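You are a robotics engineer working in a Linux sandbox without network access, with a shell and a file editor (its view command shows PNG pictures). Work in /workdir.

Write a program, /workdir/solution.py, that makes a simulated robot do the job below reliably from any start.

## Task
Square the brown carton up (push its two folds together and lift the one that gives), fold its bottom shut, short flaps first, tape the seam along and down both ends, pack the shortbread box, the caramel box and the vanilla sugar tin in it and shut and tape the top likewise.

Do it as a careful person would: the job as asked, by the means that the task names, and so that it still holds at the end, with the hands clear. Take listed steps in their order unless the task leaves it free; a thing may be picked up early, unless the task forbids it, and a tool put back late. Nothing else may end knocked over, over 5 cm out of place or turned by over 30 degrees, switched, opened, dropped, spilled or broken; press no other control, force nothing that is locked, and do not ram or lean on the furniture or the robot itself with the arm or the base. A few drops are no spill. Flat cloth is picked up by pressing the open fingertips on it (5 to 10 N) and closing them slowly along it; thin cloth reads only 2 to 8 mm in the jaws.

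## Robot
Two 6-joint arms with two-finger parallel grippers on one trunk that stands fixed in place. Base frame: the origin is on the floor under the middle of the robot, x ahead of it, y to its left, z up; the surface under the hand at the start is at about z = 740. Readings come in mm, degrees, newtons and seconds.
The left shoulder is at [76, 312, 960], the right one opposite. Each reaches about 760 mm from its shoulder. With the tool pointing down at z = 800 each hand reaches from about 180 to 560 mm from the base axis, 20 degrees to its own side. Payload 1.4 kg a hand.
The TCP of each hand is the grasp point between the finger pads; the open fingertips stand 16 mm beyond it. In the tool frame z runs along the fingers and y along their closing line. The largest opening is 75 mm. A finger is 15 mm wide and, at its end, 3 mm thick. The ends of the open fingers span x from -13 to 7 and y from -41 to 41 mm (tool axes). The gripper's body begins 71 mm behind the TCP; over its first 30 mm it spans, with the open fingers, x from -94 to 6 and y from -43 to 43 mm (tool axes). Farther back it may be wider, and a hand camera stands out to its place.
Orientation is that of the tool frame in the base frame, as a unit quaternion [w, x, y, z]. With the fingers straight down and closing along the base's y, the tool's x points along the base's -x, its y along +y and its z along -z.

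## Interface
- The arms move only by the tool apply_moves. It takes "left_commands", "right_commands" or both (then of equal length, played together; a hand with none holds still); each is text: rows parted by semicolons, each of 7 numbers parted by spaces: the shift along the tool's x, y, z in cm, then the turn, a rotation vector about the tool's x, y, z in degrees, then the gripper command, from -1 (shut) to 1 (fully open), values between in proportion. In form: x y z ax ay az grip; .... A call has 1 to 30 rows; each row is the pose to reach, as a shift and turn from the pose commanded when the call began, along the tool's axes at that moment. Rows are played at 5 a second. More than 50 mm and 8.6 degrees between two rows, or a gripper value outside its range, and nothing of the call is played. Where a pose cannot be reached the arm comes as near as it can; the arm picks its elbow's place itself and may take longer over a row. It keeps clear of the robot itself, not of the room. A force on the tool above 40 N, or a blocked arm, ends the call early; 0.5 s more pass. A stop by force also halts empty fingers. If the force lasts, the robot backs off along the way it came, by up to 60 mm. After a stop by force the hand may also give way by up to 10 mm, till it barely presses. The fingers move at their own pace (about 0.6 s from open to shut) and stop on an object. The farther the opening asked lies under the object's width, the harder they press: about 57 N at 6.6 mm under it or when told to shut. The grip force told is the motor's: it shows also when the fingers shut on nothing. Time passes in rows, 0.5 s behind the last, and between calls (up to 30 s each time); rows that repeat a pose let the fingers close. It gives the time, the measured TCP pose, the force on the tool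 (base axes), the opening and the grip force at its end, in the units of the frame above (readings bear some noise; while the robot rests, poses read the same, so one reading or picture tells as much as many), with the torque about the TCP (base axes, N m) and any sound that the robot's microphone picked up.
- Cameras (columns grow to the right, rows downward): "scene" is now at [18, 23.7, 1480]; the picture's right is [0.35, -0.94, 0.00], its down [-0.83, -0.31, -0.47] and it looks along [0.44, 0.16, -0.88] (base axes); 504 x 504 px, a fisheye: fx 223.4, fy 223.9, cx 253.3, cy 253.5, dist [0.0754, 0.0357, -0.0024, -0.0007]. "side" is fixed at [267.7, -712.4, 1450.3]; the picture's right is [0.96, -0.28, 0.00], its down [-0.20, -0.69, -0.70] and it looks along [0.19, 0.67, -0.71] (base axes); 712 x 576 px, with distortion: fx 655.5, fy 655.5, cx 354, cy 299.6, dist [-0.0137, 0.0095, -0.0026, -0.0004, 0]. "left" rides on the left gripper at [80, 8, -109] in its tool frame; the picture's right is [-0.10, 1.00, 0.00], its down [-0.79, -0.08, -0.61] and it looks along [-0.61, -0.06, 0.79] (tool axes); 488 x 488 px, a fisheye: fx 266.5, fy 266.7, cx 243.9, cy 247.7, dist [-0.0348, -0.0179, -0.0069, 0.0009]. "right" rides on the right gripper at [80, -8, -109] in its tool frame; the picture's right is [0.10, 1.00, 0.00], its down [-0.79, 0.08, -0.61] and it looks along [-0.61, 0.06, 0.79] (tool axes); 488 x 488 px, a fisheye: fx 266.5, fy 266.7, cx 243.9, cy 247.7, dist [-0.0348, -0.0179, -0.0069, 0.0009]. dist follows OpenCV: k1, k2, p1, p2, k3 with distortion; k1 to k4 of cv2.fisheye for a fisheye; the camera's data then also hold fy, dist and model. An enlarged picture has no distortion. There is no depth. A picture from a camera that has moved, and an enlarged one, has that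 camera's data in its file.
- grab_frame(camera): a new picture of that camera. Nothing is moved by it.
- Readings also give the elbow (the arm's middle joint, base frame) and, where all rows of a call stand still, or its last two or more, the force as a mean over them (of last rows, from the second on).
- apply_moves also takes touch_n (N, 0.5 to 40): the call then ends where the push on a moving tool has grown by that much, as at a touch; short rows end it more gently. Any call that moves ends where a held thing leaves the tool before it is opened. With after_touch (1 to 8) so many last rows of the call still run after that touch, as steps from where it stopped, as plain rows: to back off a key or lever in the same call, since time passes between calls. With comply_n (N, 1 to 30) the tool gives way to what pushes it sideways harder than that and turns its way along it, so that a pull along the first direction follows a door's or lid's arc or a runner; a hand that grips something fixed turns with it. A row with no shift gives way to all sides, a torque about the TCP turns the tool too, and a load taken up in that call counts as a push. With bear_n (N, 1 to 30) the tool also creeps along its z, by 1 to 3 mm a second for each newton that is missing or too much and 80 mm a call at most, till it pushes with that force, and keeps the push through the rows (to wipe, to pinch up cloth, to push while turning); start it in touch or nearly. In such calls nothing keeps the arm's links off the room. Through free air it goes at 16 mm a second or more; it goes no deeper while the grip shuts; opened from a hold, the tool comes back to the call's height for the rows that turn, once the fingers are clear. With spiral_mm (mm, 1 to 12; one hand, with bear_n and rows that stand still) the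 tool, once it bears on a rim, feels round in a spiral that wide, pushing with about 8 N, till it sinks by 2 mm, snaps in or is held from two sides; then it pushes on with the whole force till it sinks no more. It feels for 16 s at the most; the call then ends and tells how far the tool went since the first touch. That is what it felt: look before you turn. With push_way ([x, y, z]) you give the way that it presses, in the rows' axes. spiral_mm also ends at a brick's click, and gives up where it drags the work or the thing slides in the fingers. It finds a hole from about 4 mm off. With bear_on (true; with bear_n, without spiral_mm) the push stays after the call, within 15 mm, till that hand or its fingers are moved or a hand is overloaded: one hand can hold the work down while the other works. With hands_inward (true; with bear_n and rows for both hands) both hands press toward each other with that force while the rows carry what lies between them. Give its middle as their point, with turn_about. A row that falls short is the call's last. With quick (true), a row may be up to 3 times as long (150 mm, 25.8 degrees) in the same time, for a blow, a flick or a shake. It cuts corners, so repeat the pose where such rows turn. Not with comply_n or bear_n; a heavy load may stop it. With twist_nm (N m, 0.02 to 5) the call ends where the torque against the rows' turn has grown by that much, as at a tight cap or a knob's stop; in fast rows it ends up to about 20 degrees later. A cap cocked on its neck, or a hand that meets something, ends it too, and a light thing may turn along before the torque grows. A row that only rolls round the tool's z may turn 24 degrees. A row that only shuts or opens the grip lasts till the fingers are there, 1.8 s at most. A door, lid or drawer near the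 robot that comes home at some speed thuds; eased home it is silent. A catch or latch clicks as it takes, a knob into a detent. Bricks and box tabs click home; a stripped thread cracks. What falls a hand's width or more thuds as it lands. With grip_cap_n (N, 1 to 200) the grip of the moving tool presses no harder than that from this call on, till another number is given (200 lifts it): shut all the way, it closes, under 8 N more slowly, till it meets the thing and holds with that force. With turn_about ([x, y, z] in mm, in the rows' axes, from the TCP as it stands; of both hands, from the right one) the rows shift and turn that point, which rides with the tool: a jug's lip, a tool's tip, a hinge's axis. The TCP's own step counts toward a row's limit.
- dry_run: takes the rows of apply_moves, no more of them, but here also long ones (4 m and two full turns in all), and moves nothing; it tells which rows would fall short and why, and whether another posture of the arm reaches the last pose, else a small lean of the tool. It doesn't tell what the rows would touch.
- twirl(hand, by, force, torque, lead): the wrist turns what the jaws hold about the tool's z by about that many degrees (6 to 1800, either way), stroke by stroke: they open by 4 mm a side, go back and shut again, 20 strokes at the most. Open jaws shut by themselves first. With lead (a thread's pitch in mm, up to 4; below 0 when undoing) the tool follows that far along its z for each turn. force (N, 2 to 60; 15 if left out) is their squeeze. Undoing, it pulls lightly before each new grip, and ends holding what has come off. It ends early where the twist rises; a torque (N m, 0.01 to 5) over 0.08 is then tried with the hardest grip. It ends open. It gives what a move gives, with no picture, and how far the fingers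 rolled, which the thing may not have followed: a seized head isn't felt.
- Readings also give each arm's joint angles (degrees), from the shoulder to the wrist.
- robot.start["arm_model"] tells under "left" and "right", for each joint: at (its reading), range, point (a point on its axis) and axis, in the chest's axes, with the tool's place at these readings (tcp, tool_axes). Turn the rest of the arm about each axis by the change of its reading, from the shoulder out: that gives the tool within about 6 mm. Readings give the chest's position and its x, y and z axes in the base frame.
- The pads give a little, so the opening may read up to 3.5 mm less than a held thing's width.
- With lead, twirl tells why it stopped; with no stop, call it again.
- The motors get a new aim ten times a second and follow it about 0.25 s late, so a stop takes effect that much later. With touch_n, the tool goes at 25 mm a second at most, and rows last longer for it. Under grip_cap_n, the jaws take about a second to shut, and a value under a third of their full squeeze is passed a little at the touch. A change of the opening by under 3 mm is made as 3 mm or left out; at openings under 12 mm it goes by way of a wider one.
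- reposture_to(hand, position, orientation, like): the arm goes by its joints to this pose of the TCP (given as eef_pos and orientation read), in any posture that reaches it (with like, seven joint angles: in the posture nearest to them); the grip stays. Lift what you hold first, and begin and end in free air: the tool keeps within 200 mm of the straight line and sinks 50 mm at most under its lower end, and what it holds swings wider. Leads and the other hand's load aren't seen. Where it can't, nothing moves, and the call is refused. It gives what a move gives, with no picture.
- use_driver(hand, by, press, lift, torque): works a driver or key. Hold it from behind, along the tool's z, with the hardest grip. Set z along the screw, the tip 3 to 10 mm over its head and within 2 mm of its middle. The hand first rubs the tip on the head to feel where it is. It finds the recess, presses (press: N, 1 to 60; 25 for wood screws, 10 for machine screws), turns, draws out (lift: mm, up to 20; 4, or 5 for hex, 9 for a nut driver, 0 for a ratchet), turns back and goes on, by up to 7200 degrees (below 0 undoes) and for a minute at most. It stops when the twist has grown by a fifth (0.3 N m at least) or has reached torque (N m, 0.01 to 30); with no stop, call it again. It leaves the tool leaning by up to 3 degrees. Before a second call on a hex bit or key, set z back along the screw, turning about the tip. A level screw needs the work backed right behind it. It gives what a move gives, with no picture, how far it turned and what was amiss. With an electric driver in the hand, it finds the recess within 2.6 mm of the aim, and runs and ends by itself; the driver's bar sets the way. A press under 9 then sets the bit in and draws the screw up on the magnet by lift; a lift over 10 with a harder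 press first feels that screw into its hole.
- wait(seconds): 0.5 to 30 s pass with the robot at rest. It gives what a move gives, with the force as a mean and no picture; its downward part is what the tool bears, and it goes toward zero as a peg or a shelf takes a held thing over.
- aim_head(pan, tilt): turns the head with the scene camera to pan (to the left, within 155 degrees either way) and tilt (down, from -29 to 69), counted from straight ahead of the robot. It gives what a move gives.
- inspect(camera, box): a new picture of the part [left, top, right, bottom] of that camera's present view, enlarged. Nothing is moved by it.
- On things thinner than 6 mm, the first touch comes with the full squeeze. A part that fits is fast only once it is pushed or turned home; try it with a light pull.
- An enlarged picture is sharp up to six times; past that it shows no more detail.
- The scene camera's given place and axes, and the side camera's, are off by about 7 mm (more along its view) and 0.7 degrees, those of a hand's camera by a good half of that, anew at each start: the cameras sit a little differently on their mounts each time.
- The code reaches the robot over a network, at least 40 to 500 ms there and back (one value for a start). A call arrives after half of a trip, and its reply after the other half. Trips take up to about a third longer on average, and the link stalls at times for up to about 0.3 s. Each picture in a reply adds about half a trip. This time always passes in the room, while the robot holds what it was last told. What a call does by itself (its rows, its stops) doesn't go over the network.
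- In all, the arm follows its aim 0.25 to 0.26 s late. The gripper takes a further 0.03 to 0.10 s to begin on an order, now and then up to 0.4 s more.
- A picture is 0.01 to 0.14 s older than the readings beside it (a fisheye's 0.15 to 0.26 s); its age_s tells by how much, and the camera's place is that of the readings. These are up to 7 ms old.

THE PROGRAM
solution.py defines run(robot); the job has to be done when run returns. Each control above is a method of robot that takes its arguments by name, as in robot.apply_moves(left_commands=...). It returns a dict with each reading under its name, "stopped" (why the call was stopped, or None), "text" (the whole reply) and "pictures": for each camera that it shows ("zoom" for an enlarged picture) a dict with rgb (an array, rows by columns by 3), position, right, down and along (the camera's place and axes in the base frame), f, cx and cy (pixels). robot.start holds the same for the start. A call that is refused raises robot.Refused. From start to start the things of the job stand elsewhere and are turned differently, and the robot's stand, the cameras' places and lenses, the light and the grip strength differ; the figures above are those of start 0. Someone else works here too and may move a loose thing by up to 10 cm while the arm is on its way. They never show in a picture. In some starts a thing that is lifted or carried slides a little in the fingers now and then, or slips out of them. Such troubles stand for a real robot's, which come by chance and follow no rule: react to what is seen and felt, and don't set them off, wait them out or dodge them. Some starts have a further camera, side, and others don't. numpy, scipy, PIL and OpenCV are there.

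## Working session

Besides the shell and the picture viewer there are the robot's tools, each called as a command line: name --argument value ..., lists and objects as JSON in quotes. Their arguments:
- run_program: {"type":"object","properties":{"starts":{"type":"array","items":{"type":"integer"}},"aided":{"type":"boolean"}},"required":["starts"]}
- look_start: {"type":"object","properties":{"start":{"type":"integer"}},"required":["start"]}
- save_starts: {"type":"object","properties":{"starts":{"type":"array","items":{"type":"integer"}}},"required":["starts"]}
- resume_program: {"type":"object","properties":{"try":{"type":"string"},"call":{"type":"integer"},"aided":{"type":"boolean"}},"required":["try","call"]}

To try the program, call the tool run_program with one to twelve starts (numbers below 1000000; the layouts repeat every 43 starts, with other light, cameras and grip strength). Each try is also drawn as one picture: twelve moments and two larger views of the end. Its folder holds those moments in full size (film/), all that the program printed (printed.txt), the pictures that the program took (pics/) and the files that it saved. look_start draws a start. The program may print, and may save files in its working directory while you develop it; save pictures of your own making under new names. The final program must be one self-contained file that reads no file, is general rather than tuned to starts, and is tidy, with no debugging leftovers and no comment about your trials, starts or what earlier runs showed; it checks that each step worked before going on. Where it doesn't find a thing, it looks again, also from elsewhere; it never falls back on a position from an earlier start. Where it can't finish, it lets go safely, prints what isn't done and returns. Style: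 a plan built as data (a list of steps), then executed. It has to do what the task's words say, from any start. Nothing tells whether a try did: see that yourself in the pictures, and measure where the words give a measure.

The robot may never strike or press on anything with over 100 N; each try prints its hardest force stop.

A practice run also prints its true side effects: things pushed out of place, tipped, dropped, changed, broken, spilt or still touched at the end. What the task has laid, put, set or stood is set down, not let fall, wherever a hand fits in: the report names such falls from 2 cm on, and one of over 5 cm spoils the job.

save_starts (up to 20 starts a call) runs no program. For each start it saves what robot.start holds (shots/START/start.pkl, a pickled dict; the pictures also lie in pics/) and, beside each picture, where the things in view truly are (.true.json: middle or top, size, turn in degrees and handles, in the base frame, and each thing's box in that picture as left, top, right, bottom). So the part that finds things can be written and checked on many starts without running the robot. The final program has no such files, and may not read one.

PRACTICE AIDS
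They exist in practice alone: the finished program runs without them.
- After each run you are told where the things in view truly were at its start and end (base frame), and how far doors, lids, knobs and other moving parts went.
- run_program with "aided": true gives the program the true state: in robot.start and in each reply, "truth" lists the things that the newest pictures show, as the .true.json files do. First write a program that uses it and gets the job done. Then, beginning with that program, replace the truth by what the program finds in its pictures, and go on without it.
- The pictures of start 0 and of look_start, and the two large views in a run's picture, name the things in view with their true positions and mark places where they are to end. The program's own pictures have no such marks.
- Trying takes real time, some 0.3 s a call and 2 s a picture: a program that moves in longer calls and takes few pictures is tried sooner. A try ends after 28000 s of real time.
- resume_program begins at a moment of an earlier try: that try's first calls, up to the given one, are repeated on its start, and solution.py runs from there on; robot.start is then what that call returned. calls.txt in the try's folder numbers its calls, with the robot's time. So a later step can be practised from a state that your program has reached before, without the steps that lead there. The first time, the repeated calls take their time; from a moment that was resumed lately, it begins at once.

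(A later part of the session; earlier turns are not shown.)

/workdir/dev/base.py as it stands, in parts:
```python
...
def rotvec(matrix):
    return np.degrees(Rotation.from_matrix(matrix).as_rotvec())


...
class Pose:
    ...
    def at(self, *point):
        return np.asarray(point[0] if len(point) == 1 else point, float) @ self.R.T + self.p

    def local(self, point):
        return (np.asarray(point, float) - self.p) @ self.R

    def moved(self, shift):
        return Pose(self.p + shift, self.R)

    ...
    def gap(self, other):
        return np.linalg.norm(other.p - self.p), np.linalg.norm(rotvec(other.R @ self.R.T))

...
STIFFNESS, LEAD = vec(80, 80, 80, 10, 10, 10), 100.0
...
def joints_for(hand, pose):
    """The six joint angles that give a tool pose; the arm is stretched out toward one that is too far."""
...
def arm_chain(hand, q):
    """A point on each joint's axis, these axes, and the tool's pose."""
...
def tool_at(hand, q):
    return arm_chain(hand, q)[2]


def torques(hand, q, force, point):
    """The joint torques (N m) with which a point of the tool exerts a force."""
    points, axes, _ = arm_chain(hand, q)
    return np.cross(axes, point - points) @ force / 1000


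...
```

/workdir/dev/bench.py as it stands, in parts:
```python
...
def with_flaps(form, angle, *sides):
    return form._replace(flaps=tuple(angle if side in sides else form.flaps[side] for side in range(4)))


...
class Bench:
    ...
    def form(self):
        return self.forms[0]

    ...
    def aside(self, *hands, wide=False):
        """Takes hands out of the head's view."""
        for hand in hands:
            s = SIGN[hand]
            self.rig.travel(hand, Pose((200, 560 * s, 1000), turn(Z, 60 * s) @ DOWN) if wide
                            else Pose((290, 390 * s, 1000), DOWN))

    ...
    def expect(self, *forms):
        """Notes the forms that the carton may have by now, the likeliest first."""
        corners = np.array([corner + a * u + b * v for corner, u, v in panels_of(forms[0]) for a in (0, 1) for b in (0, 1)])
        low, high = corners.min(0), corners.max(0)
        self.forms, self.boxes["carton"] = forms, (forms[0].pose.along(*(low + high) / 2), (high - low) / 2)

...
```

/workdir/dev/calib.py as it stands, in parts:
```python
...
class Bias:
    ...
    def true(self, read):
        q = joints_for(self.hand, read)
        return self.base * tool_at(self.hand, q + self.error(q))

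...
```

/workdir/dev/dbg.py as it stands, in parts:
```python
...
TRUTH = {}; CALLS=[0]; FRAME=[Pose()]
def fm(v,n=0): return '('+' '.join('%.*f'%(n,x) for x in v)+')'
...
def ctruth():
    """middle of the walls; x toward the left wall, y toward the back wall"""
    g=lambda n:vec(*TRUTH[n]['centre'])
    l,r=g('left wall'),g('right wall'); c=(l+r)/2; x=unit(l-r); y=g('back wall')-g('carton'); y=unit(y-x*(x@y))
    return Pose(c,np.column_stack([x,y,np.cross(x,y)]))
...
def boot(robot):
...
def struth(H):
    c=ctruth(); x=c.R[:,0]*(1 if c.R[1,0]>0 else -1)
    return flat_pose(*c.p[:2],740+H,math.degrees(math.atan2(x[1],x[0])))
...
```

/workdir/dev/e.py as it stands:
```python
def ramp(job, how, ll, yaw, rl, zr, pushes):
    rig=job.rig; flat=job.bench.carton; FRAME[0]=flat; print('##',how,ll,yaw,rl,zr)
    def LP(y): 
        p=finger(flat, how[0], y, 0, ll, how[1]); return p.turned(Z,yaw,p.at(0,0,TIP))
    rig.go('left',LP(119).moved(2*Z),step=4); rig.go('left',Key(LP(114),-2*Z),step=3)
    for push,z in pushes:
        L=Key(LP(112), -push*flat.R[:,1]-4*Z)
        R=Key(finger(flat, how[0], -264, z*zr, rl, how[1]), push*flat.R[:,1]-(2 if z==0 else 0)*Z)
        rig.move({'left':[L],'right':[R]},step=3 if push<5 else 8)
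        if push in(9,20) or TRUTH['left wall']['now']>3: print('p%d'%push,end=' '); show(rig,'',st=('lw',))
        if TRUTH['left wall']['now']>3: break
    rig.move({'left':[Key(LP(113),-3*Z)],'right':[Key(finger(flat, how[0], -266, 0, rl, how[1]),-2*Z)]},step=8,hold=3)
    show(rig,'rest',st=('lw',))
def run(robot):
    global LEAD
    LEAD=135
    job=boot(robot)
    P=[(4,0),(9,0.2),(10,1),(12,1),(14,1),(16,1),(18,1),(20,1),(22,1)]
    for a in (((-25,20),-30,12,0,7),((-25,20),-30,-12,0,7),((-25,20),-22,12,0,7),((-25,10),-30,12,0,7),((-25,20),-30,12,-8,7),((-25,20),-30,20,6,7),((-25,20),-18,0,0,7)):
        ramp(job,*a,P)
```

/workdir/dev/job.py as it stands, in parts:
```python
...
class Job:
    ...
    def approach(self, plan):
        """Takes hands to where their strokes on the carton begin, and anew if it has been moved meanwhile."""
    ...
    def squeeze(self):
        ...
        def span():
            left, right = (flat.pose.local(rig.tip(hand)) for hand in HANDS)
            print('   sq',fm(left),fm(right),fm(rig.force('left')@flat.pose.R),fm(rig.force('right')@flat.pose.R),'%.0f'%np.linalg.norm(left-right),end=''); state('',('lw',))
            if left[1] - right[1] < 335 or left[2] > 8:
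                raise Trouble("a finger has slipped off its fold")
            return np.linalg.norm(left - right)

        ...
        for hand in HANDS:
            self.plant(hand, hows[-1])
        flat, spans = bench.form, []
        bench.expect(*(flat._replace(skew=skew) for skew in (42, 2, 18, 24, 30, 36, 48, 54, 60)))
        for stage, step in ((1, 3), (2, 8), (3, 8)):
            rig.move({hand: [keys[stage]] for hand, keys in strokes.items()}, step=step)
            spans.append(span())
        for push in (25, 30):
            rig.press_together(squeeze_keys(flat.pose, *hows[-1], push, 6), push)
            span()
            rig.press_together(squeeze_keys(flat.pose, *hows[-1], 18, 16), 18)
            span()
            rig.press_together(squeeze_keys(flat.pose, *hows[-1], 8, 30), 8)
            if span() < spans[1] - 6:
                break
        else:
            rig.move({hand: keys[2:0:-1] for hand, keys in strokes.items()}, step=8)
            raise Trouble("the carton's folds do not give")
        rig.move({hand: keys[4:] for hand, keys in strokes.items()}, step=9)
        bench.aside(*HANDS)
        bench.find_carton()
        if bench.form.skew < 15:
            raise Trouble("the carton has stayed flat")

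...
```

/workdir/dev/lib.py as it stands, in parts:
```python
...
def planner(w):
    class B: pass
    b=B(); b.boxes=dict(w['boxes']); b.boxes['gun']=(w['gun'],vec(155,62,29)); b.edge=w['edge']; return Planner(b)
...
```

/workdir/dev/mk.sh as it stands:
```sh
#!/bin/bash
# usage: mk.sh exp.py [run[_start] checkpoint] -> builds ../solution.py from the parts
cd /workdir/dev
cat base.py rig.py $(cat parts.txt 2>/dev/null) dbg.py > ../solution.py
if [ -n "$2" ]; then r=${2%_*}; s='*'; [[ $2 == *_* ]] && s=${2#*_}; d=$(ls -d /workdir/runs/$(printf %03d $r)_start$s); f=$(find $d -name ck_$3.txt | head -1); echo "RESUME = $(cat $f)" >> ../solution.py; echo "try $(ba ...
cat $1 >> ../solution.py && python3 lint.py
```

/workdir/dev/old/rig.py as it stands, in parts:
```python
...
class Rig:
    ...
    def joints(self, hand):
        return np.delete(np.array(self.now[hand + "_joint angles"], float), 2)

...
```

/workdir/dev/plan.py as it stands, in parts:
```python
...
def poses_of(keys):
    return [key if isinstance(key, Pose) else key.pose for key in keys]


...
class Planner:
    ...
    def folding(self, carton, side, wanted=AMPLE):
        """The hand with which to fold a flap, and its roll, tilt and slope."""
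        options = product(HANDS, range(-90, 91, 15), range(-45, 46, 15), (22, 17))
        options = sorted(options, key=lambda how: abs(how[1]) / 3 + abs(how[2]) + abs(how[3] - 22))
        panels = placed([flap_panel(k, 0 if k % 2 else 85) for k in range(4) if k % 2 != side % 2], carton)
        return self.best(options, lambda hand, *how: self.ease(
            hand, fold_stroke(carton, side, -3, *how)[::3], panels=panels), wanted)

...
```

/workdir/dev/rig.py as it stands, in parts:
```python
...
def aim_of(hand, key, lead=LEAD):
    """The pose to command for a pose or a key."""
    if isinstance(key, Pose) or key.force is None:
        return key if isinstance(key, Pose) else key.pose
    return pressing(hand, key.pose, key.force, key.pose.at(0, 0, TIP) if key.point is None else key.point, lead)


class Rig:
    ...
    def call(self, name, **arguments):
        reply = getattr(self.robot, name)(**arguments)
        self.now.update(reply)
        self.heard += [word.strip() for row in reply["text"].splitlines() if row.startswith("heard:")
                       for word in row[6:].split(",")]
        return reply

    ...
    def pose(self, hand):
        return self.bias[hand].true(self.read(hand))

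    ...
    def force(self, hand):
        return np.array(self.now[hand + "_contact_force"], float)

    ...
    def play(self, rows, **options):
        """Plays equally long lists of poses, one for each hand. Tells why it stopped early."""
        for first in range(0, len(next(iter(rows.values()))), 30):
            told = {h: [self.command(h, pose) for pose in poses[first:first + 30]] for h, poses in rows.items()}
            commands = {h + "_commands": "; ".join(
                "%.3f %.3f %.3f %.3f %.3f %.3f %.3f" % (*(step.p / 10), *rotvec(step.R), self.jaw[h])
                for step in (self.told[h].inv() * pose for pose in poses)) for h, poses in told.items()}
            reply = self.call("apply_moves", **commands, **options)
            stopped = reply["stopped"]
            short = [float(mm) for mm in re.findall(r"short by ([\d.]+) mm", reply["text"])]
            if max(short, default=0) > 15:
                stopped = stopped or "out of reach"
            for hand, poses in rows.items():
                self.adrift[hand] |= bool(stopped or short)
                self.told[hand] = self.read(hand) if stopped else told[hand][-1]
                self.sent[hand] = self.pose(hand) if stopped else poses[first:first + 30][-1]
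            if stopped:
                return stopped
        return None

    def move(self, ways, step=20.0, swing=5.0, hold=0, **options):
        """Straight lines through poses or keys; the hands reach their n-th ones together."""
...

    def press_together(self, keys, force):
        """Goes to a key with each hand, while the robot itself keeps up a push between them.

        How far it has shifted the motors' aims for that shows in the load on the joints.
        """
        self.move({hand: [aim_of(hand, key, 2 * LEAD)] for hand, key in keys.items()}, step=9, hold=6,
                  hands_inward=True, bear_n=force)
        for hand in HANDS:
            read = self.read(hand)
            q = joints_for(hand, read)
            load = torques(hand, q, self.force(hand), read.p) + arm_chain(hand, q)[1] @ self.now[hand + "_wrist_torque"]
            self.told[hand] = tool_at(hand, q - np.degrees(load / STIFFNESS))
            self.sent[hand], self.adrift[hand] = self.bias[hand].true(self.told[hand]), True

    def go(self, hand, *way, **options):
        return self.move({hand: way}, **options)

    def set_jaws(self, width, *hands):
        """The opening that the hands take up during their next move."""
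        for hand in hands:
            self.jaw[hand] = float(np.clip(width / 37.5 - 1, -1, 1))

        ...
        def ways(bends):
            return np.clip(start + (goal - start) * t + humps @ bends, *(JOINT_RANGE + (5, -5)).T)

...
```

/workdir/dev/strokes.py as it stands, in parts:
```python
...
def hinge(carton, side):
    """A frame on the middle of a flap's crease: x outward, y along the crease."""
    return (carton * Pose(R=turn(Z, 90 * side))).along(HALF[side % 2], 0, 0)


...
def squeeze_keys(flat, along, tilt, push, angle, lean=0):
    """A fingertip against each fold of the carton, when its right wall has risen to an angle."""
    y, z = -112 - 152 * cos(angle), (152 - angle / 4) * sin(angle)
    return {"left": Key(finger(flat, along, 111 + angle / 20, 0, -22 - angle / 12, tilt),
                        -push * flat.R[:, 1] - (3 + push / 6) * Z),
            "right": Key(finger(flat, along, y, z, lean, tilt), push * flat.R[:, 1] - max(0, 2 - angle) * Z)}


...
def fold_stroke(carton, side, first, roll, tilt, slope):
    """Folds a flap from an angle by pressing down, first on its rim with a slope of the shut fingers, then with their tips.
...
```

```bash
cd /workdir/dev; cat > x_fold.py <<'EOF'
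def try_fold(job,side,hand,how,pics=False):
    rig,bench=job.rig,job.bench; rig.set_jaws(0,hand)
    keys=job.approach(lambda c:{hand:fold_stroke(c,side,min(bench.form.flaps[side],50),*how)})[hand]
    H=hinge(bench.carton,side); c0=ctruth(); name=['left','front','right','back'][side]+' bottom flap'
    print('##',side,hand,how,'q',fm(joints_for(hand,keys[2].pose)))
    for i,k in enumerate(keys[1:],1):
        rig.go(hand,k,step=(7,8,6)[min(i-1,2)])
        P=rig.pose(hand); pt=P.at(k.pose.local(k.point)); c=ctruth()
        print('  k%d want%s at%s F%s rot%s flap %.0f carton%s tilt %.0f lead %.0f'%(i,fm(H.local(k.point)),fm(H.local(pt)),fm(rig.force(hand)@H.R),fm(rotvec(P.R@k.pose.R.T)@H.R),TRUTH[name]['now'],fm((c.p-c0.p)@H.R),c.gap(c0)[1],rig.sent[hand].gap(P)[0]))
        if pics and i in (2,3,4): globals()['side'](rig,k.point,300)
    rig.go(hand, *poses_of(keys[7:3:-1]), keys[4].pose.moved(45 * Z), step=12)
    print('  rest',TRUTH[name]['now'],fm((ctruth().p-c0.p)@H.R))
    bench.expect(with_flaps(bench.form._replace(pose=struth(bench.form.size)),TRUTH[name]['now'],side)); bench.aside(hand)
EOF
cat x_fold.py > e.py; cat >> e.py <<'EOF'
def run(robot):
    job=boot(robot); QUIET[0]=True
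    try_fold(job,1,'left',(0,45,22),True)
    try_fold(job,3,'right',job.planner.folding(job.bench.carton,3)[1][1:],True)
EOF
./mk.sh e.py 92_0 7
```

```text
try 092_start0 call 145
built
```

resume_program --try "092_start0" --call 145 --aided true

```text
start 0: the program crashed; ended at 411 s after 12 calls; force stops 0; side effects: parcel front bottom is still touched; picture: runs/102_start0/film.png
truly, at the start (base frame, mm): brown carton middle [430.0, -99.0, 742.0], turned -92.0 degrees; shortbread box middle [607.0, 149.0, 769.0], turned 58.0 degrees; brown carton inside top [385.0, -97.0, 818.0], turned -92.0 degrees; caramel box middle [517.0, 203.0, 766.0], turned 62.0 degrees; vanilla sugar tin middle [431.0, 266.0, 768.0], turned 66.0 degrees; brown carton front bottom flap middle [341.0, -95.0, 742.0], turned to 0.0 degrees (shut 90.0, open 0.0); brown carton left bottom flap middle [346.0, -60.0, 748.0], turned to 0.0 degrees (shut 90.0, open 0.0); brown carton back bottom flap middle [334.0, -245.0, 751.0], turned to 0.0 degrees (shut 90.0, open 0.0); brown carton left wall middle [431.0, -64.0, 748.0], turned to 2.0 degrees (shut 90.0, open 0.0); brown carton right bottom flap middle [337.0, -280.0, 744.0], turned to -0.0 degrees (shut 90.0, open 0.0); brown carton back wall middle [423.0, -249.0, 751.0], turned to 178.0 degrees (shut 90.0, open 0.0); brown carton right wall middle [421.0, -284.0, 744.0], turned to 2.0 degrees (shut 90.0, open 0.0); brown carton left top flap middle [516.0, -67.0, 748.0], turned to 0.0 degrees (shut 90.0, open 0.0); brown carton front top flap middle [518.0, -103.0, 742.0], turned to 0.0 degrees (shut 90.0, open 0.0); brown carton back top flap middle [512.0, -252.0, 751.0], turned to 0.0 degrees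 (shut 90.0, open 0.0); brown carton right top flap middle [506.0, -287.0, 744.0], turned to -0.0 degrees (shut 90.0, open 0.0)
truly, at the end (base frame, mm): brown carton middle [411.0, -183.0, 866.0], turned -49.0 degrees; shortbread box middle [607.0, 149.0, 769.0], turned 58.0 degrees; brown carton inside top [469.0, -133.0, 911.0], turned -49.0 degrees; caramel box middle [517.0, 203.0, 766.0], turned 62.0 degrees; vanilla sugar tin middle [431.0, 266.0, 768.0], turned 66.0 degrees; brown carton front bottom flap middle [433.0, -164.0, 943.0], turned to 48.3 degrees (shut 90.0, open 0.0); brown carton right bottom flap middle [520.0, -190.0, 916.0], turned to 85.3 degrees (shut 90.0, open 0.0); brown carton left bottom flap middle [422.0, -79.0, 914.0], turned to 88.3 degrees (shut 90.0, open 0.0); brown carton right wall middle [544.0, -219.0, 866.0], turned to 88.2 degrees (shut 90.0, open 0.0); brown carton back bottom flap middle [535.0, -82.0, 955.0], turned to -8.5 degrees (shut 90.0, open 0.0); brown carton back wall middle [531.0, -86.0, 866.0], turned to 91.8 degrees (shut 90.0, open 0.0); brown carton left wall middle [398.0, -49.0, 866.0], turned to 88.2 degrees (shut 90.0, open 0.0); brown carton front top flap middle [411.0, -183.0, 778.0], turned to -1.0 degrees (shut 90.0, open 0.0); brown carton right top flap middle [544.0, -219.0, 782.0], turned to 0.0 degrees (shut 90.0, open 0.0); brown carton back top flap middle [529.0, -87.0, 778.0], turned to 3.2 degrees (shut 90.0, open 0.0); brown carton left top flap middle [398.0, -49.0, 782.0], turned to -0.0 degrees (shut 90.0, open 0.0)
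truly, parts that move: brown carton front bottom flap turns from 90 (shut) to 0 (open) degrees: 0 at the start, -1.5 to 48.3 on the way, 48.3 at the end; brown carton left bottom flap turns from 90 (shut) to 0 (open) degrees: 0 at the start, 0 to 141.1 on the way, 88.3 at the end; brown carton back bottom flap turns from 90 (shut) to 0 (open) degrees: 0 at the start, -30.5 to 0 on the way, -8.5 at the end; brown carton left wall turns from 90 (shut) to 0 (open) degrees: 2 at the start, 2 to 133.2 on the way, 88.2 at the end; brown carton right bottom flap turns from 90 (shut) to 0 (open) degrees: -0 at the start, -0 to 134.2 on the way, 85.3 at the end; brown carton back wall turns from 90 (shut) to 0 (open) degrees: 178 at the start, 46.8 to 178 on the way, 91.8 at the end; brown carton right wall turns from 90 (shut) to 0 (open) degrees: 2 at the start, 2 to 133.2 on the way, 88.2 at the end; brown carton left top flap turns from 90 (shut) to 0 (open) degrees: 0 at the start, 0 to 0 on the way, -0 at the end
## 1 left (0, 45, 22) q (53 44 57 33 86 98)
  k1 want(9 28 75) at(9 27 73) F(0 5 1) rot(-0 -0 -0) flap -1 carton(0 0 0) tilt 0 lead 2
  k2 want(3 28 78) at(5 24 67) F(0 -2 8) rot(-2 1 -0) flap 0 carton(-0 -0 0) tilt 0 lead 90
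  k3 want(-18 28 76) at(-6 24 66) F(2 -1 9) rot(-2 -0 -2) flap 6 carton(-3 -1 0) tilt 0 lead 93
  k4 want(-46 28 62) at(-24 25 65) F(2 1 8) rot(-0 -2 -3) flap 15 carton(-8 -1 0) tilt 1 lead 94
  k5 want(-70 28 31) at(-44 30 60) F(2 -3 11) rot(3 -2 -4) flap 26 carton(-15 4 0) tilt 1 lead 108
   !stop 157 stopped in row 5 (left hand): the arm was blocked (hand on something o
        L(452 -207 948) F(-1 1 2) R(290 -390 983) F(-1 0 0) <> c(411 -183 866) y-49 t90 bb=-8 fb=48 lb=88 rb=85 bt=3 lw=88 
Traceback (most recent call last):
  File "solution.py", line 2446, in run
    try_fold(job,1,'left',(0,45,22),True)
    ~~~~~~~~^^^^^^^^^^^^^^^^^^^^^^^^^^^^^
  File "solution.py", line 2437, in try_fold
    rig.go(hand,k,step=(7,8,6)[min(i-1,2)])
    ~~~~~~^^^^^^^^^^^^^^^^^^^^^^^^^^^^^^^^^
  File "solution.py", line 474, in go
    return self.move({hand: way}, **options)
           ~~~~~~~~~^^^^^^^^^^^^^^^^^^^^^^^^
  File "solution.py", line 456, in move
    raise Trouble("a move was stopped: %s" % stopped)
<run_path>.Trouble: a move was stopped: stopped in row 5 (left hand): the arm was blocked (hand on something outside); the commanded pose is now the measured one
```

```bash
cd /workdir/dev; python3 - <<'EOF'
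s=open('rig.py').read()
old=s[s.index('    def press_together'):s.index('    def go(self')]
new='''    def press(self, ways, force, **options):
        """Goes through keys while the robot itself keeps up a push: downward with one hand, or between two.

        How far it has shifted the motors' aims for that shows in the load on the joints.
        """
        self.move({hand: [aim_of(hand, key, 2 * LEAD) for key in way] for hand, way in ways.items()}, bear_n=force, **options)
        for hand in ways:
            read = self.read(hand)
            q = joints_for(hand, read)
            load = torques(hand, q, self.force(hand), read.p) + arm_chain(hand, q)[1] @ self.now[hand + "_wrist_torque"]
            old=self.told[hand]
            self.told[hand] = tool_at(hand, q - np.degrees(load / STIFFNESS))
            print('      creep',hand,fm(self.told[hand].p-old.p),'%.0f'%old.gap(self.told[hand])[1])
            self.sent[hand], self.adrift[hand] = self.bias[hand].true(self.told[hand]), True

'''
s=s.replace(old,new)
s=s.replace('''            reply = self.call("apply_moves", **commands, **options)
''','''            if "bear_n" in options:
                hand, *second = rows
                options.update({"hands_inward": True} if second else {"push_way": (-Z @ self.told[hand].R).tolist()})
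            reply = self.call("apply_moves", **commands, **options)
''')
open('rig.py','w').write(s)
s=open('job.py').read()
s=s.replace('''            rig.press_together(squeeze_keys(flat.pose, *hows[-1], push, 6), push)
            span()
            rig.press_together(squeeze_keys(flat.pose, *hows[-1], 18, 16), 18)
            span()
            rig.press_together(squeeze_keys(flat.pose, *hows[-1], 8, 30), 8)
            if span() < spans[1] - 6:
                break
''','''            for force, angle in ((push, 6), (18, 16), (8, 30)):
                keys = squeeze_keys(flat.pose, *hows[-1], force, angle)
                rig.press({hand: [key] for hand, key in keys.items()}, force, step=9, hold=6)
                spans.append(span())
            if spans[-1] < spans[1] - 6:
                break
''')
open('job.py','w').write(s)
s=open('x_fold.py').read()
s=s.replace("        rig.go(hand,k,step=(7,8,6)[min(i-1,2)])\n","""        if i==1: rig.go(hand,k,step=7)
        elif i==2: rig.go(hand,k._replace(force=-6*Z),step=8); rig.press({hand:[k._replace(force=-F*Z)]},F,step=10,hold=2)
        else: rig.press({hand:[k._replace(force=-(F if i<6 else 12)*Z)]},F if i<6 else 12,step=6)
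""").replace("pics=False","F=15,pics=False").replace("    rig.go(hand, *poses_of(keys[7:3:-1])","    rig.press({hand:[keys[-1]._replace(force=-6*Z)]},6,step=12)\n    rig.go(hand, *poses_of(keys[7:3:-1])")
open('x_fold.py','w').write(s)
EOF
cat x_fold.py > e.py; cat >> e.py <<'EOF'
def run(robot):
    job=boot(robot); QUIET[0]=True
    try_fold(job,1,'left',(0,45,22))
    try_fold(job,3,'right',job.planner.folding(job.bench.carton,3)[1][1:])
EOF
./mk.sh e.py 92_0 7
```

```text
try 092_start0 call 145
built
```

resume_program --try "092_start0" --call 145 --aided true

```text
start 0: the program crashed; ended at 406 s after 5 calls; force stops 0; side effects: parcel front bottom is still touched; picture: runs/103_start0/film.png
truly, at the start (base frame, mm): brown carton middle [430.0, -99.0, 742.0], turned -92.0 degrees; shortbread box middle [607.0, 149.0, 769.0], turned 58.0 degrees; brown carton inside top [385.0, -97.0, 818.0], turned -92.0 degrees; caramel box middle [517.0, 203.0, 766.0], turned 62.0 degrees; vanilla sugar tin middle [431.0, 266.0, 768.0], turned 66.0 degrees; brown carton front bottom flap middle [341.0, -95.0, 742.0], turned to 0.0 degrees (shut 90.0, open 0.0); brown carton left bottom flap middle [346.0, -60.0, 748.0], turned to 0.0 degrees (shut 90.0, open 0.0); brown carton back bottom flap middle [334.0, -245.0, 751.0], turned to 0.0 degrees (shut 90.0, open 0.0); brown carton left wall middle [431.0, -64.0, 748.0], turned to 2.0 degrees (shut 90.0, open 0.0); brown carton right bottom flap middle [337.0, -280.0, 744.0], turned to -0.0 degrees (shut 90.0, open 0.0); brown carton back wall middle [423.0, -249.0, 751.0], turned to 178.0 degrees (shut 90.0, open 0.0); brown carton right wall middle [421.0, -284.0, 744.0], turned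 to 2.0 degrees (shut 90.0, open 0.0); brown carton left top flap middle [516.0, -67.0, 748.0], turned to 0.0 degrees (shut 90.0, open 0.0); brown carton front top flap middle [518.0, -103.0, 742.0], turned to 0.0 degrees (shut 90.0, open 0.0); brown carton back top flap middle [512.0, -252.0, 751.0], turned to 0.0 degrees (shut 90.0, open 0.0); brown carton right top flap middle [506.0, -287.0, 744.0], turned to -0.0 degrees (shut 90.0, open 0.0)
truly, at the end (base frame, mm): brown carton middle [386.0, -190.0, 866.0], turned -50.0 degrees; shortbread box middle [607.0, 149.0, 769.0], turned 58.0 degrees; brown carton inside top [445.0, -141.0, 911.0], turned -50.0 degrees; caramel box middle [517.0, 203.0, 766.0], turned 62.0 degrees; vanilla sugar tin middle [431.0, 266.0, 768.0], turned 66.0 degrees; brown carton front bottom flap middle [386.0, -190.0, 955.0], turned to -0.1 degrees (shut 90.0, open 0.0); brown carton right bottom flap middle [496.0, -200.0, 919.0], turned to 81.1 degrees (shut 90.0, open 0.0); brown carton left bottom flap middle [398.0, -88.0, 916.0], turned to 85.2 degrees (shut 90.0, open 0.0); brown carton right wall middle [518.0, -230.0, 866.0], turned to 87.4 degrees (shut 90.0, open 0.0); brown carton back bottom flap middle [512.0, -93.0, 955.0], turned to -8.5 degrees (shut 90.0, open 0.0); brown carton front top flap middle [386.0, -190.0, 778.0], turned to 1.0 degrees (shut 90.0, open 0.0); brown carton left wall middle [375.0, -57.0, 866.0], turned to 87.4 degrees (shut 90.0, open 0.0); brown carton back wall middle [508.0, -97.0, 866.0], turned to 92.6 degrees (shut 90.0, open 0.0); brown carton right top flap middle [518.0, -230.0, 782.0], turned to 0.0 degrees (shut 90.0, open 0.0); brown carton left top flap middle [375.0, -57.0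, 782.0], turned to -0.0 degrees (shut 90.0, open 0.0); brown carton back top flap middle [508.0, -97.0, 778.0], turned to 0.2 degrees (shut 90.0, open 0.0)
truly, parts that move: brown carton front bottom flap turns from 90 (shut) to 0 (open) degrees: 0 at the start, -1.3 to 0.1 on the way, -0.1 at the end; brown carton left bottom flap turns from 90 (shut) to 0 (open) degrees: 0 at the start, 0 to 85.2 on the way, 85.2 at the end; brown carton back bottom flap turns from 90 (shut) to 0 (open) degrees: 0 at the start, -8.5 to 0 on the way, -8.5 at the end; brown carton left wall turns from 90 (shut) to 0 (open) degrees: 2 at the start, 2 to 87.4 on the way, 87.4 at the end; brown carton right bottom flap turns from 90 (shut) to 0 (open) degrees: -0 at the start, -0 to 81.2 on the way, 81.1 at the end; brown carton back wall turns from 90 (shut) to 0 (open) degrees: 178 at the start, 92.6 to 178 on the way, 92.6 at the end; brown carton right wall turns from 90 (shut) to 0 (open) degrees: 2 at the start, 2 to 87.4 on the way, 87.4 at the end; brown carton left top flap turns from 90 (shut) to 0 (open) degrees: 0 at the start, 0 to 0 on the way, -0 at the end
## 1 left (0, 45, 22) q (53 44 57 33 86 98)
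  k1 want(9 28 75) at(9 27 72) F(0 3 0) rot(-0 -0 -0) flap -1 carton(0 0 0) tilt 0 lead 3
   !stop 150 stopped in row 11 (left hand): the arm was blocked (hand on something 
        L(396 -250 985) F(1 -1 -0) R(290 -390 983) F(0 -1 -1) <> c(386 -190 866) y-50 t90 bb=-8 lb=85 rb=81 lw=87 
Traceback (most recent call last):
  File "solution.py", line 2452, in run
    try_fold(job,1,'left',(0,45,22))
    ~~~~~~~~^^^^^^^^^^^^^^^^^^^^^^^^
  File "solution.py", line 2441, in try_fold
    elif i==2: rig.go(hand,k._replace(force=-6*Z),step=8); rig.press({hand:[k._replace(force=-F*Z)]},F,step=10,hold=2)
                                                           ~~~~~~~~~^^^^^^^^^^^^^^^^^^^^^^^^^^^^^^^^^^^^^^^^^^^^^^^^^^
  File "solution.py", line 467, in press
    self.move({hand: [aim_of(hand, key, 2 * LEAD) for key in way] for hand, way in ways.items()}, bear_n=force, **options)
    ~~~~~~~~~^^^^^^^^^^^^^^^^^^^^^^^^^^^^^^^^^^^^^^^^^^^^^^^^^^^^^^^^^^^^^^^^^^^^^^^^^^^^^^^^^^^^^^^^^^^^^^^^^^^^^^^^^^^^^
  File "solution.py", line 459, in move
    raise Trouble("a move was stopped: %s" % stopped)
<run_path>.Trouble: a move was stopped: stopped in row 11 (left hand): the arm was blocked (hand on something outside); the commanded pose is now the measured one
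```

```bash
cd /workdir/dev; wc -l *.py; cat rig.py; cat e.py; cat x_fold.py
```

```text
   313 base.py
   226 bench.py
   179 calib.py
   128 dbg.py
     1 dbg0.py
    20 e.py
   518 job.py
    25 lay.py
    42 lib.py
    13 lint.py
    11 mkworld.py
    28 off.py
   296 plan.py
   239 rig.py
   130 see.py
    22 sheet.py
   325 strokes.py
     8 t.py
    21 t2.py
    17 tcal.py
    78 things.py
    16 x_fold.py
    12 x_sq.py
  2668 total


# ---------------------------------------------------------------- motion

class Trouble(Exception):
    """A step did not work out."""


Key = namedtuple("Key", "pose force point", defaults=(None, None))
Key.__doc__ = "A tool pose at which a point of the tool (the fingertip, if none is given) exerts a force."


def other(hand):
    return "left" if hand == "right" else "right"


def tip_at(point, R):
    return Pose(point - TIP * R[:, 2], R)


def aim_of(hand, key, lead=LEAD):
    """The pose to command for a pose or a key."""
    if isinstance(key, Pose) or key.force is None:
        return key if isinstance(key, Pose) else key.pose
    return pressing(hand, key.pose, key.force, key.pose.at(0, 0, TIP) if key.point is None else key.point, lead)


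class Rig:
    """The robot, moved by true poses in the base frame."""

    def __init__(self, robot):
        self.robot = robot
        self.now = dict(robot.start)
        self.bias, self.head_fix, self.head = {h: Bias(h) for h in HANDS}, Pose(), None
        self.told = {h: self.read(h) for h in HANDS}
        self.sent = {h: self.pose(h) for h in HANDS}
        self.jaw = {h: min(1.0, self.opening(h) / 37.5 - 1) for h in HANDS}
        self.carried = {h: np.zeros((0, 4)) for h in HANDS}
        self.load = {h: None for h in HANDS}
        self.adrift = {h: False for h in HANDS}
        self.boxes = {}
        self.heard = []
        self.dice = np.random.default_rng(0)

    def call(self, name, **arguments):
        reply = getattr(self.robot, name)(**arguments)
        self.now.update(reply)
        self.heard += [word.strip() for row in reply["text"].splitlines() if row.startswith("heard:")
                       for word in row[6:].split(",")]
        return reply

    def read(self, hand):
        w, x, y, z = self.now[hand + "_orientation"]
        return Pose(self.now[hand + "_eef_pos"], Rotation.from_quat([x, y, z, w]).as_matrix())

    def pose(self, hand):
        return self.bias[hand].true(self.read(hand))

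    def tip(self, hand):
        return self.pose(hand).at(0, 0, TIP)

    def force(self, hand):
        return np.array(self.now[hand + "_contact_force"], float)

    def opening(self, hand):
        return self.now[hand + "_opening"]

    def adopt(self, biases, head_fix):
        self.bias, self.head_fix = biases, head_fix
        self.sent = {h: biases[h].true(self.told[h]) for h in HANDS}

    def correct(self, hand, shift):
        """Takes the hand to lie by a shift off where it was thought to be."""
        self.bias[hand].base = self.bias[hand].base.moved(shift)
        self.sent[hand] = self.sent[hand].moved(shift)

    def look(self, point=None, radius=None):
        """The head's whole picture, or an enlarged one of the room around a point."""
        if point is None:
            view = self.head = View(self.call("grab_frame", camera="scene")["pictures"]["scene"])
        else:
            half = radius * self.head.f[0] / np.linalg.norm(point - self.head.pose.p)
            middle = np.clip(self.head.project(point), half, vec(*self.head.clear.shape[::-1]) - half)
            box = [int(v) for v in (*(middle - half), *(middle + half))]
            view = View(self.call("inspect", camera="scene", box=box)["pictures"]["zoom"])
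        view.pose = self.head_fix * view.pose
        for hand in HANDS:
            centres, radii = self.arm(hand)
            view.hide(centres[0], radii)
        return view

    def snapshot(self, hand):
        """A hand camera's picture, with the camera's place as told."""
        self.call("wait", seconds=0.5)
        return View(self.call("grab_frame", camera=hand)["pictures"][hand])

    def glance(self, hand):
        """A hand camera's picture, with the camera's true place and the gripper left out."""
        view = self.snapshot(hand)
        view.pose = self.bias[hand].camera(self.read(hand), view.pose)
        balls = hand_balls(self.opening(hand))[:20]
        view.hide(self.pose(hand).at(balls[:, :3]), balls[:, 3])
        return view

    def command(self, hand, pose):
        """What the motors are told, so that the tool and its load come to a pose."""
        if self.load[hand] is not None:
            weight, point = self.load[hand]
            pose = pressing(hand, pose, weight * Z, pose.at(point))
        return self.bias[hand].read(pose)

    def play(self, rows, **options):
        """Plays equally long lists of poses, one for each hand. Tells why it stopped early."""
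        for first in range(0, len(next(iter(rows.values()))), 30):
            told = {h: [self.command(h, pose) for pose in poses[first:first + 30]] for h, poses in rows.items()}
            commands = {h + "_commands": "; ".join(
                "%.3f %.3f %.3f %.3f %.3f %.3f %.3f" % (*(step.p / 10), *rotvec(step.R), self.jaw[h])
                for step in (self.told[h].inv() * pose for pose in poses)) for h, poses in told.items()}
            if "bear_n" in options:
                hand, *second = rows
                options.update({"hands_inward": True} if second else {"push_way": (-Z @ self.told[hand].R).tolist()})
            reply = self.call("apply_moves", **commands, **options)
            stopped = reply["stopped"]
            short = [float(mm) for mm in re.findall(r"short by ([\d.]+) mm", reply["text"])]
            if max(short, default=0) > 15:
                stopped = stopped or "out of reach"
            for hand, poses in rows.items():
                self.adrift[hand] |= bool(stopped or short)
                self.told[hand] = self.read(hand) if stopped else told[hand][-1]
                self.sent[hand] = self.pose(hand) if stopped else poses[first:first + 30][-1]
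            if stopped:
                return stopped
        return None

    def move(self, ways, step=20.0, swing=5.0, hold=0, **options):
        """Straight lines through poses or keys; the hands reach their n-th ones together."""
        rows, at = {h: [] for h in ways}, {h: self.sent[h] for h in ways}
        for i in range(max(map(len, ways.values()))):
            goal = {h: aim_of(h, way[min(i, len(way) - 1)]) for h, way in ways.items()}
            n = max(1, math.ceil(np.max([np.divide(at[h].gap(goal[h]), (step, swing)) for h in ways]) - 1e-6))
            for h in ways:
                rows[h] += [at[h].blend(goal[h], (k + 1) / n) for k in range(n)]
            at = goal
        stopped = self.play({h: r + r[-1:] * hold for h, r in rows.items()}, **options)
        if stopped and "touch_n" not in options:
            raise Trouble("a move was stopped: %s" % stopped)
        return stopped

    def press(self, ways, force, **options):
        """Goes through keys while the robot itself keeps up a push: downward with one hand, or between two.

        How far it has shifted the motors' aims for that shows in the load on the joints.
        """
        self.move({hand: [aim_of(hand, key, 2 * LEAD) for key in way] for hand, way in ways.items()}, bear_n=force, **options)
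        for hand in ways:
            read = self.read(hand)
            q = joints_for(hand, read)
            load = torques(hand, q, self.force(hand), read.p) + arm_chain(hand, q)[1] @ self.now[hand + "_wrist_torque"]
            old=self.told[hand]
            self.told[hand] = tool_at(hand, q - np.degrees(load / STIFFNESS))
            print('      creep',hand,fm(self.told[hand].p-old.p),'%.0f'%old.gap(self.told[hand])[1])
            self.sent[hand], self.adrift[hand] = self.bias[hand].true(self.told[hand]), True

    def go(self, hand, *way, **options):
        return self.move({hand: way}, **options)

    def set_jaws(self, width, *hands):
        """The opening that the hands take up during their next move."""
        for hand in hands:
            self.jaw[hand] = float(np.clip(width / 37.5 - 1, -1, 1))

    def grip(self, hand, width, rows=4, **options):
        self.set_jaws(width, hand)
        self.play({hand: [self.sent[hand]] * rows}, **options)
        return self.opening(hand)

    def arm(self, hand, q=None):
        opening = max(self.opening(hand), 37.5 * (self.jaw[hand] + 1))
        balls = np.vstack([hand_balls(opening), self.carried[hand]])
        return arm_balls(hand, joints_for(hand, self.pose(hand)) if q is None else q, balls)

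    def route(self, hand, start, goal, wanted=30.0):
        """Postures from start to goal that keep clear of what is known to stand around."""
        neighbour = self.arm(other(hand))

        def room(q):
            return clearance(self.arm(hand, q), self.boxes.values(), neighbour)

        def ways(bends):
            return np.clip(start + (goal - start) * t + humps @ bends, *(JOINT_RANGE + (5, -5)).T)

        t = np.linspace(0, 1, 25)[:, None]
        ends = np.minimum(room(np.array([start, goal])) - 3.0, wanted)
        weights = vec(3, 3, 2.5, 2, 1.5, 1)
        humps = np.hstack([np.sin(math.pi * t), np.sin(2 * math.pi * t) / 2, np.sin(3 * math.pi * t) / 3])
        need = np.minimum(wanted, np.minimum(ends[0] + 200 * t[:, 0], ends[1] + 200 * (1 - t[:, 0])))
        best, spread = np.zeros((3, 6)), 0.0
        for attempt in range(20):
            bends = best + spread * self.dice.normal(size=(60 if spread else 1, 3, 6))
            bends[0] = best
            q = ways(bends)
            lack = np.maximum(need - room(q.reshape(-1, 6)).reshape(len(q), -1), 0)
            cost = 10 * lack.sum(1) + np.linalg.norm(np.diff(q, axis=1) * weights, axis=-1).sum(1)
            k = np.argmin(cost)
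            best, spread = bends[k], 18.0 * 0.9 ** attempt
            if lack[k].max() < 1.0 and attempt % 5 == 0:
                break
        if lack[k].max() > 15.0:
            raise Trouble("no free way for the %s arm" % hand)
        return q[k]

    def travel(self, hand, goal):
        """Takes a hand through free air to a pose."""
        if margin(hand, goal) < 0:
            raise Trouble("out of the %s arm's reach" % hand)
        if np.all(np.array(self.sent[hand].gap(goal)) < 1.0):
            return
        way = self.route(hand, joints_for(hand, self.sent[hand]), joints_for(hand, goal))
        fine = np.column_stack([np.interp(np.linspace(0, 24, 241), np.arange(25), column) for column in way.T])
        poses = [tool_at(hand, q) for q in fine] + [goal]
        rows, last = [], self.sent[hand]
        for pose, following in zip(poses, poses[1:]):
            if np.any(np.array(last.gap(following)) > (36.0, 7.0)):
                rows.append(pose)
                last = pose
        if self.play({hand: rows + [goal]}):
            raise Trouble("the %s arm was stopped on its way" % hand)
        if self.adrift[hand]:
            self.anchor(hand)

    def anchor(self, hand):
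        """Gives the motors their aim outright: after a move that fell short it is known only roughly."""
        x, y, z, w = Rotation.from_matrix(self.told[hand].R).as_quat()
        try:
            self.call("reposture_to", hand=hand, position=self.told[hand].p.tolist(), orientation=[w, x, y, z],
                      like=list(self.now[hand + "_joint angles"]))
            self.adrift[hand] = False
        except self.robot.Refused:
            pass
def try_fold(job,side,hand,how,F=15,pics=False):
    rig,bench=job.rig,job.bench; rig.set_jaws(0,hand)
    keys=job.approach(lambda c:{hand:fold_stroke(c,side,min(bench.form.flaps[side],50),*how)})[hand]
    H=hinge(bench.carton,side); c0=ctruth(); name=['left','front','right','back'][side]+' bottom flap'
    print('##',side,hand,how,'q',fm(joints_for(hand,keys[2].pose)))
    for i,k in enumerate(keys[1:],1):
        if i==1: rig.go(hand,k,step=7)
        elif i==2: rig.go(hand,k._replace(force=-6*Z),step=8); rig.press({hand:[k._replace(force=-F*Z)]},F,step=10,hold=2)
        else: rig.press({hand:[k._replace(force=-(F if i<6 else 12)*Z)]},F if i<6 else 12,step=6)
        P=rig.pose(hand); pt=P.at(k.pose.local(k.point)); c=ctruth()
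        print('  k%d want%s at%s F%s rot%s flap %.0f carton%s tilt %.0f lead %.0f'%(i,fm(H.local(k.point)),fm(H.local(pt)),fm(rig.force(hand)@H.R),fm(rotvec(P.R@k.pose.R.T)@H.R),TRUTH[name]['now'],fm((c.p-c0.p)@H.R),c.gap(c0)[1],rig.sent[hand].gap(P)[0]))
        if pics and i in (2,3,4): globals()['side'](rig,k.point,300)
    rig.press({hand:[keys[-1]._replace(force=-6*Z)]},6,step=12)
    rig.go(hand, *poses_of(keys[7:3:-1]), keys[4].pose.moved(45 * Z), step=12)
    print('  rest',TRUTH[name]['now'],fm((ctruth().p-c0.p)@H.R))
    bench.expect(with_flaps(bench.form._replace(pose=struth(bench.form.size)),TRUTH[name]['now'],side)); bench.aside(hand)
def run(robot):
    job=boot(robot); QUIET[0]=True
    try_fold(job,1,'left',(0,45,22))
    try_fold(job,3,'right',job.planner.folding(job.bench.carton,3)[1][1:])
def try_fold(job,side,hand,how,F=15,pics=False):
    rig,bench=job.rig,job.bench; rig.set_jaws(0,hand)
    keys=job.approach(lambda c:{hand:fold_stroke(c,side,min(bench.form.flaps[side],50),*how)})[hand]
    H=hinge(bench.carton,side); c0=ctruth(); name=['left','front','right','back'][side]+' bottom flap'
    print('##',side,hand,how,'q',fm(joints_for(hand,keys[2].pose)))
    for i,k in enumerate(keys[1:],1):
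        if i==1: rig.go(hand,k,step=7)
        elif i==2: rig.go(hand,k._replace(force=-6*Z),step=8); rig.press({hand:[k._replace(force=-F*Z)]},F,step=10,hold=2)
        else: rig.press({hand:[k._replace(force=-(F if i<6 else 12)*Z)]},F if i<6 else 12,step=6)
        P=rig.pose(hand); pt=P.at(k.pose.local(k.point)); c=ctruth()
        print('  k%d want%s at%s F%s rot%s flap %.0f carton%s tilt %.0f lead %.0f'%(i,fm(H.local(k.point)),fm(H.local(pt)),fm(rig.force(hand)@H.R),fm(rotvec(P.R@k.pose.R.T)@H.R),TRUTH[name]['now'],fm((c.p-c0.p)@H.R),c.gap(c0)[1],rig.sent[hand].gap(P)[0]))
        if pics and i in (2,3,4): globals()['side'](rig,k.point,300)
    rig.press({hand:[keys[-1]._replace(force=-6*Z)]},6,step=12)
    rig.go(hand, *poses_of(keys[7:3:-1]), keys[4].pose.moved(45 * Z), step=12)
    print('  rest',TRUTH[name]['now'],fm((ctruth().p-c0.p)@H.R))
    bench.expect(with_flaps(bench.form._replace(pose=struth(bench.form.size)),TRUTH[name]['now'],side)); bench.aside(hand)
```

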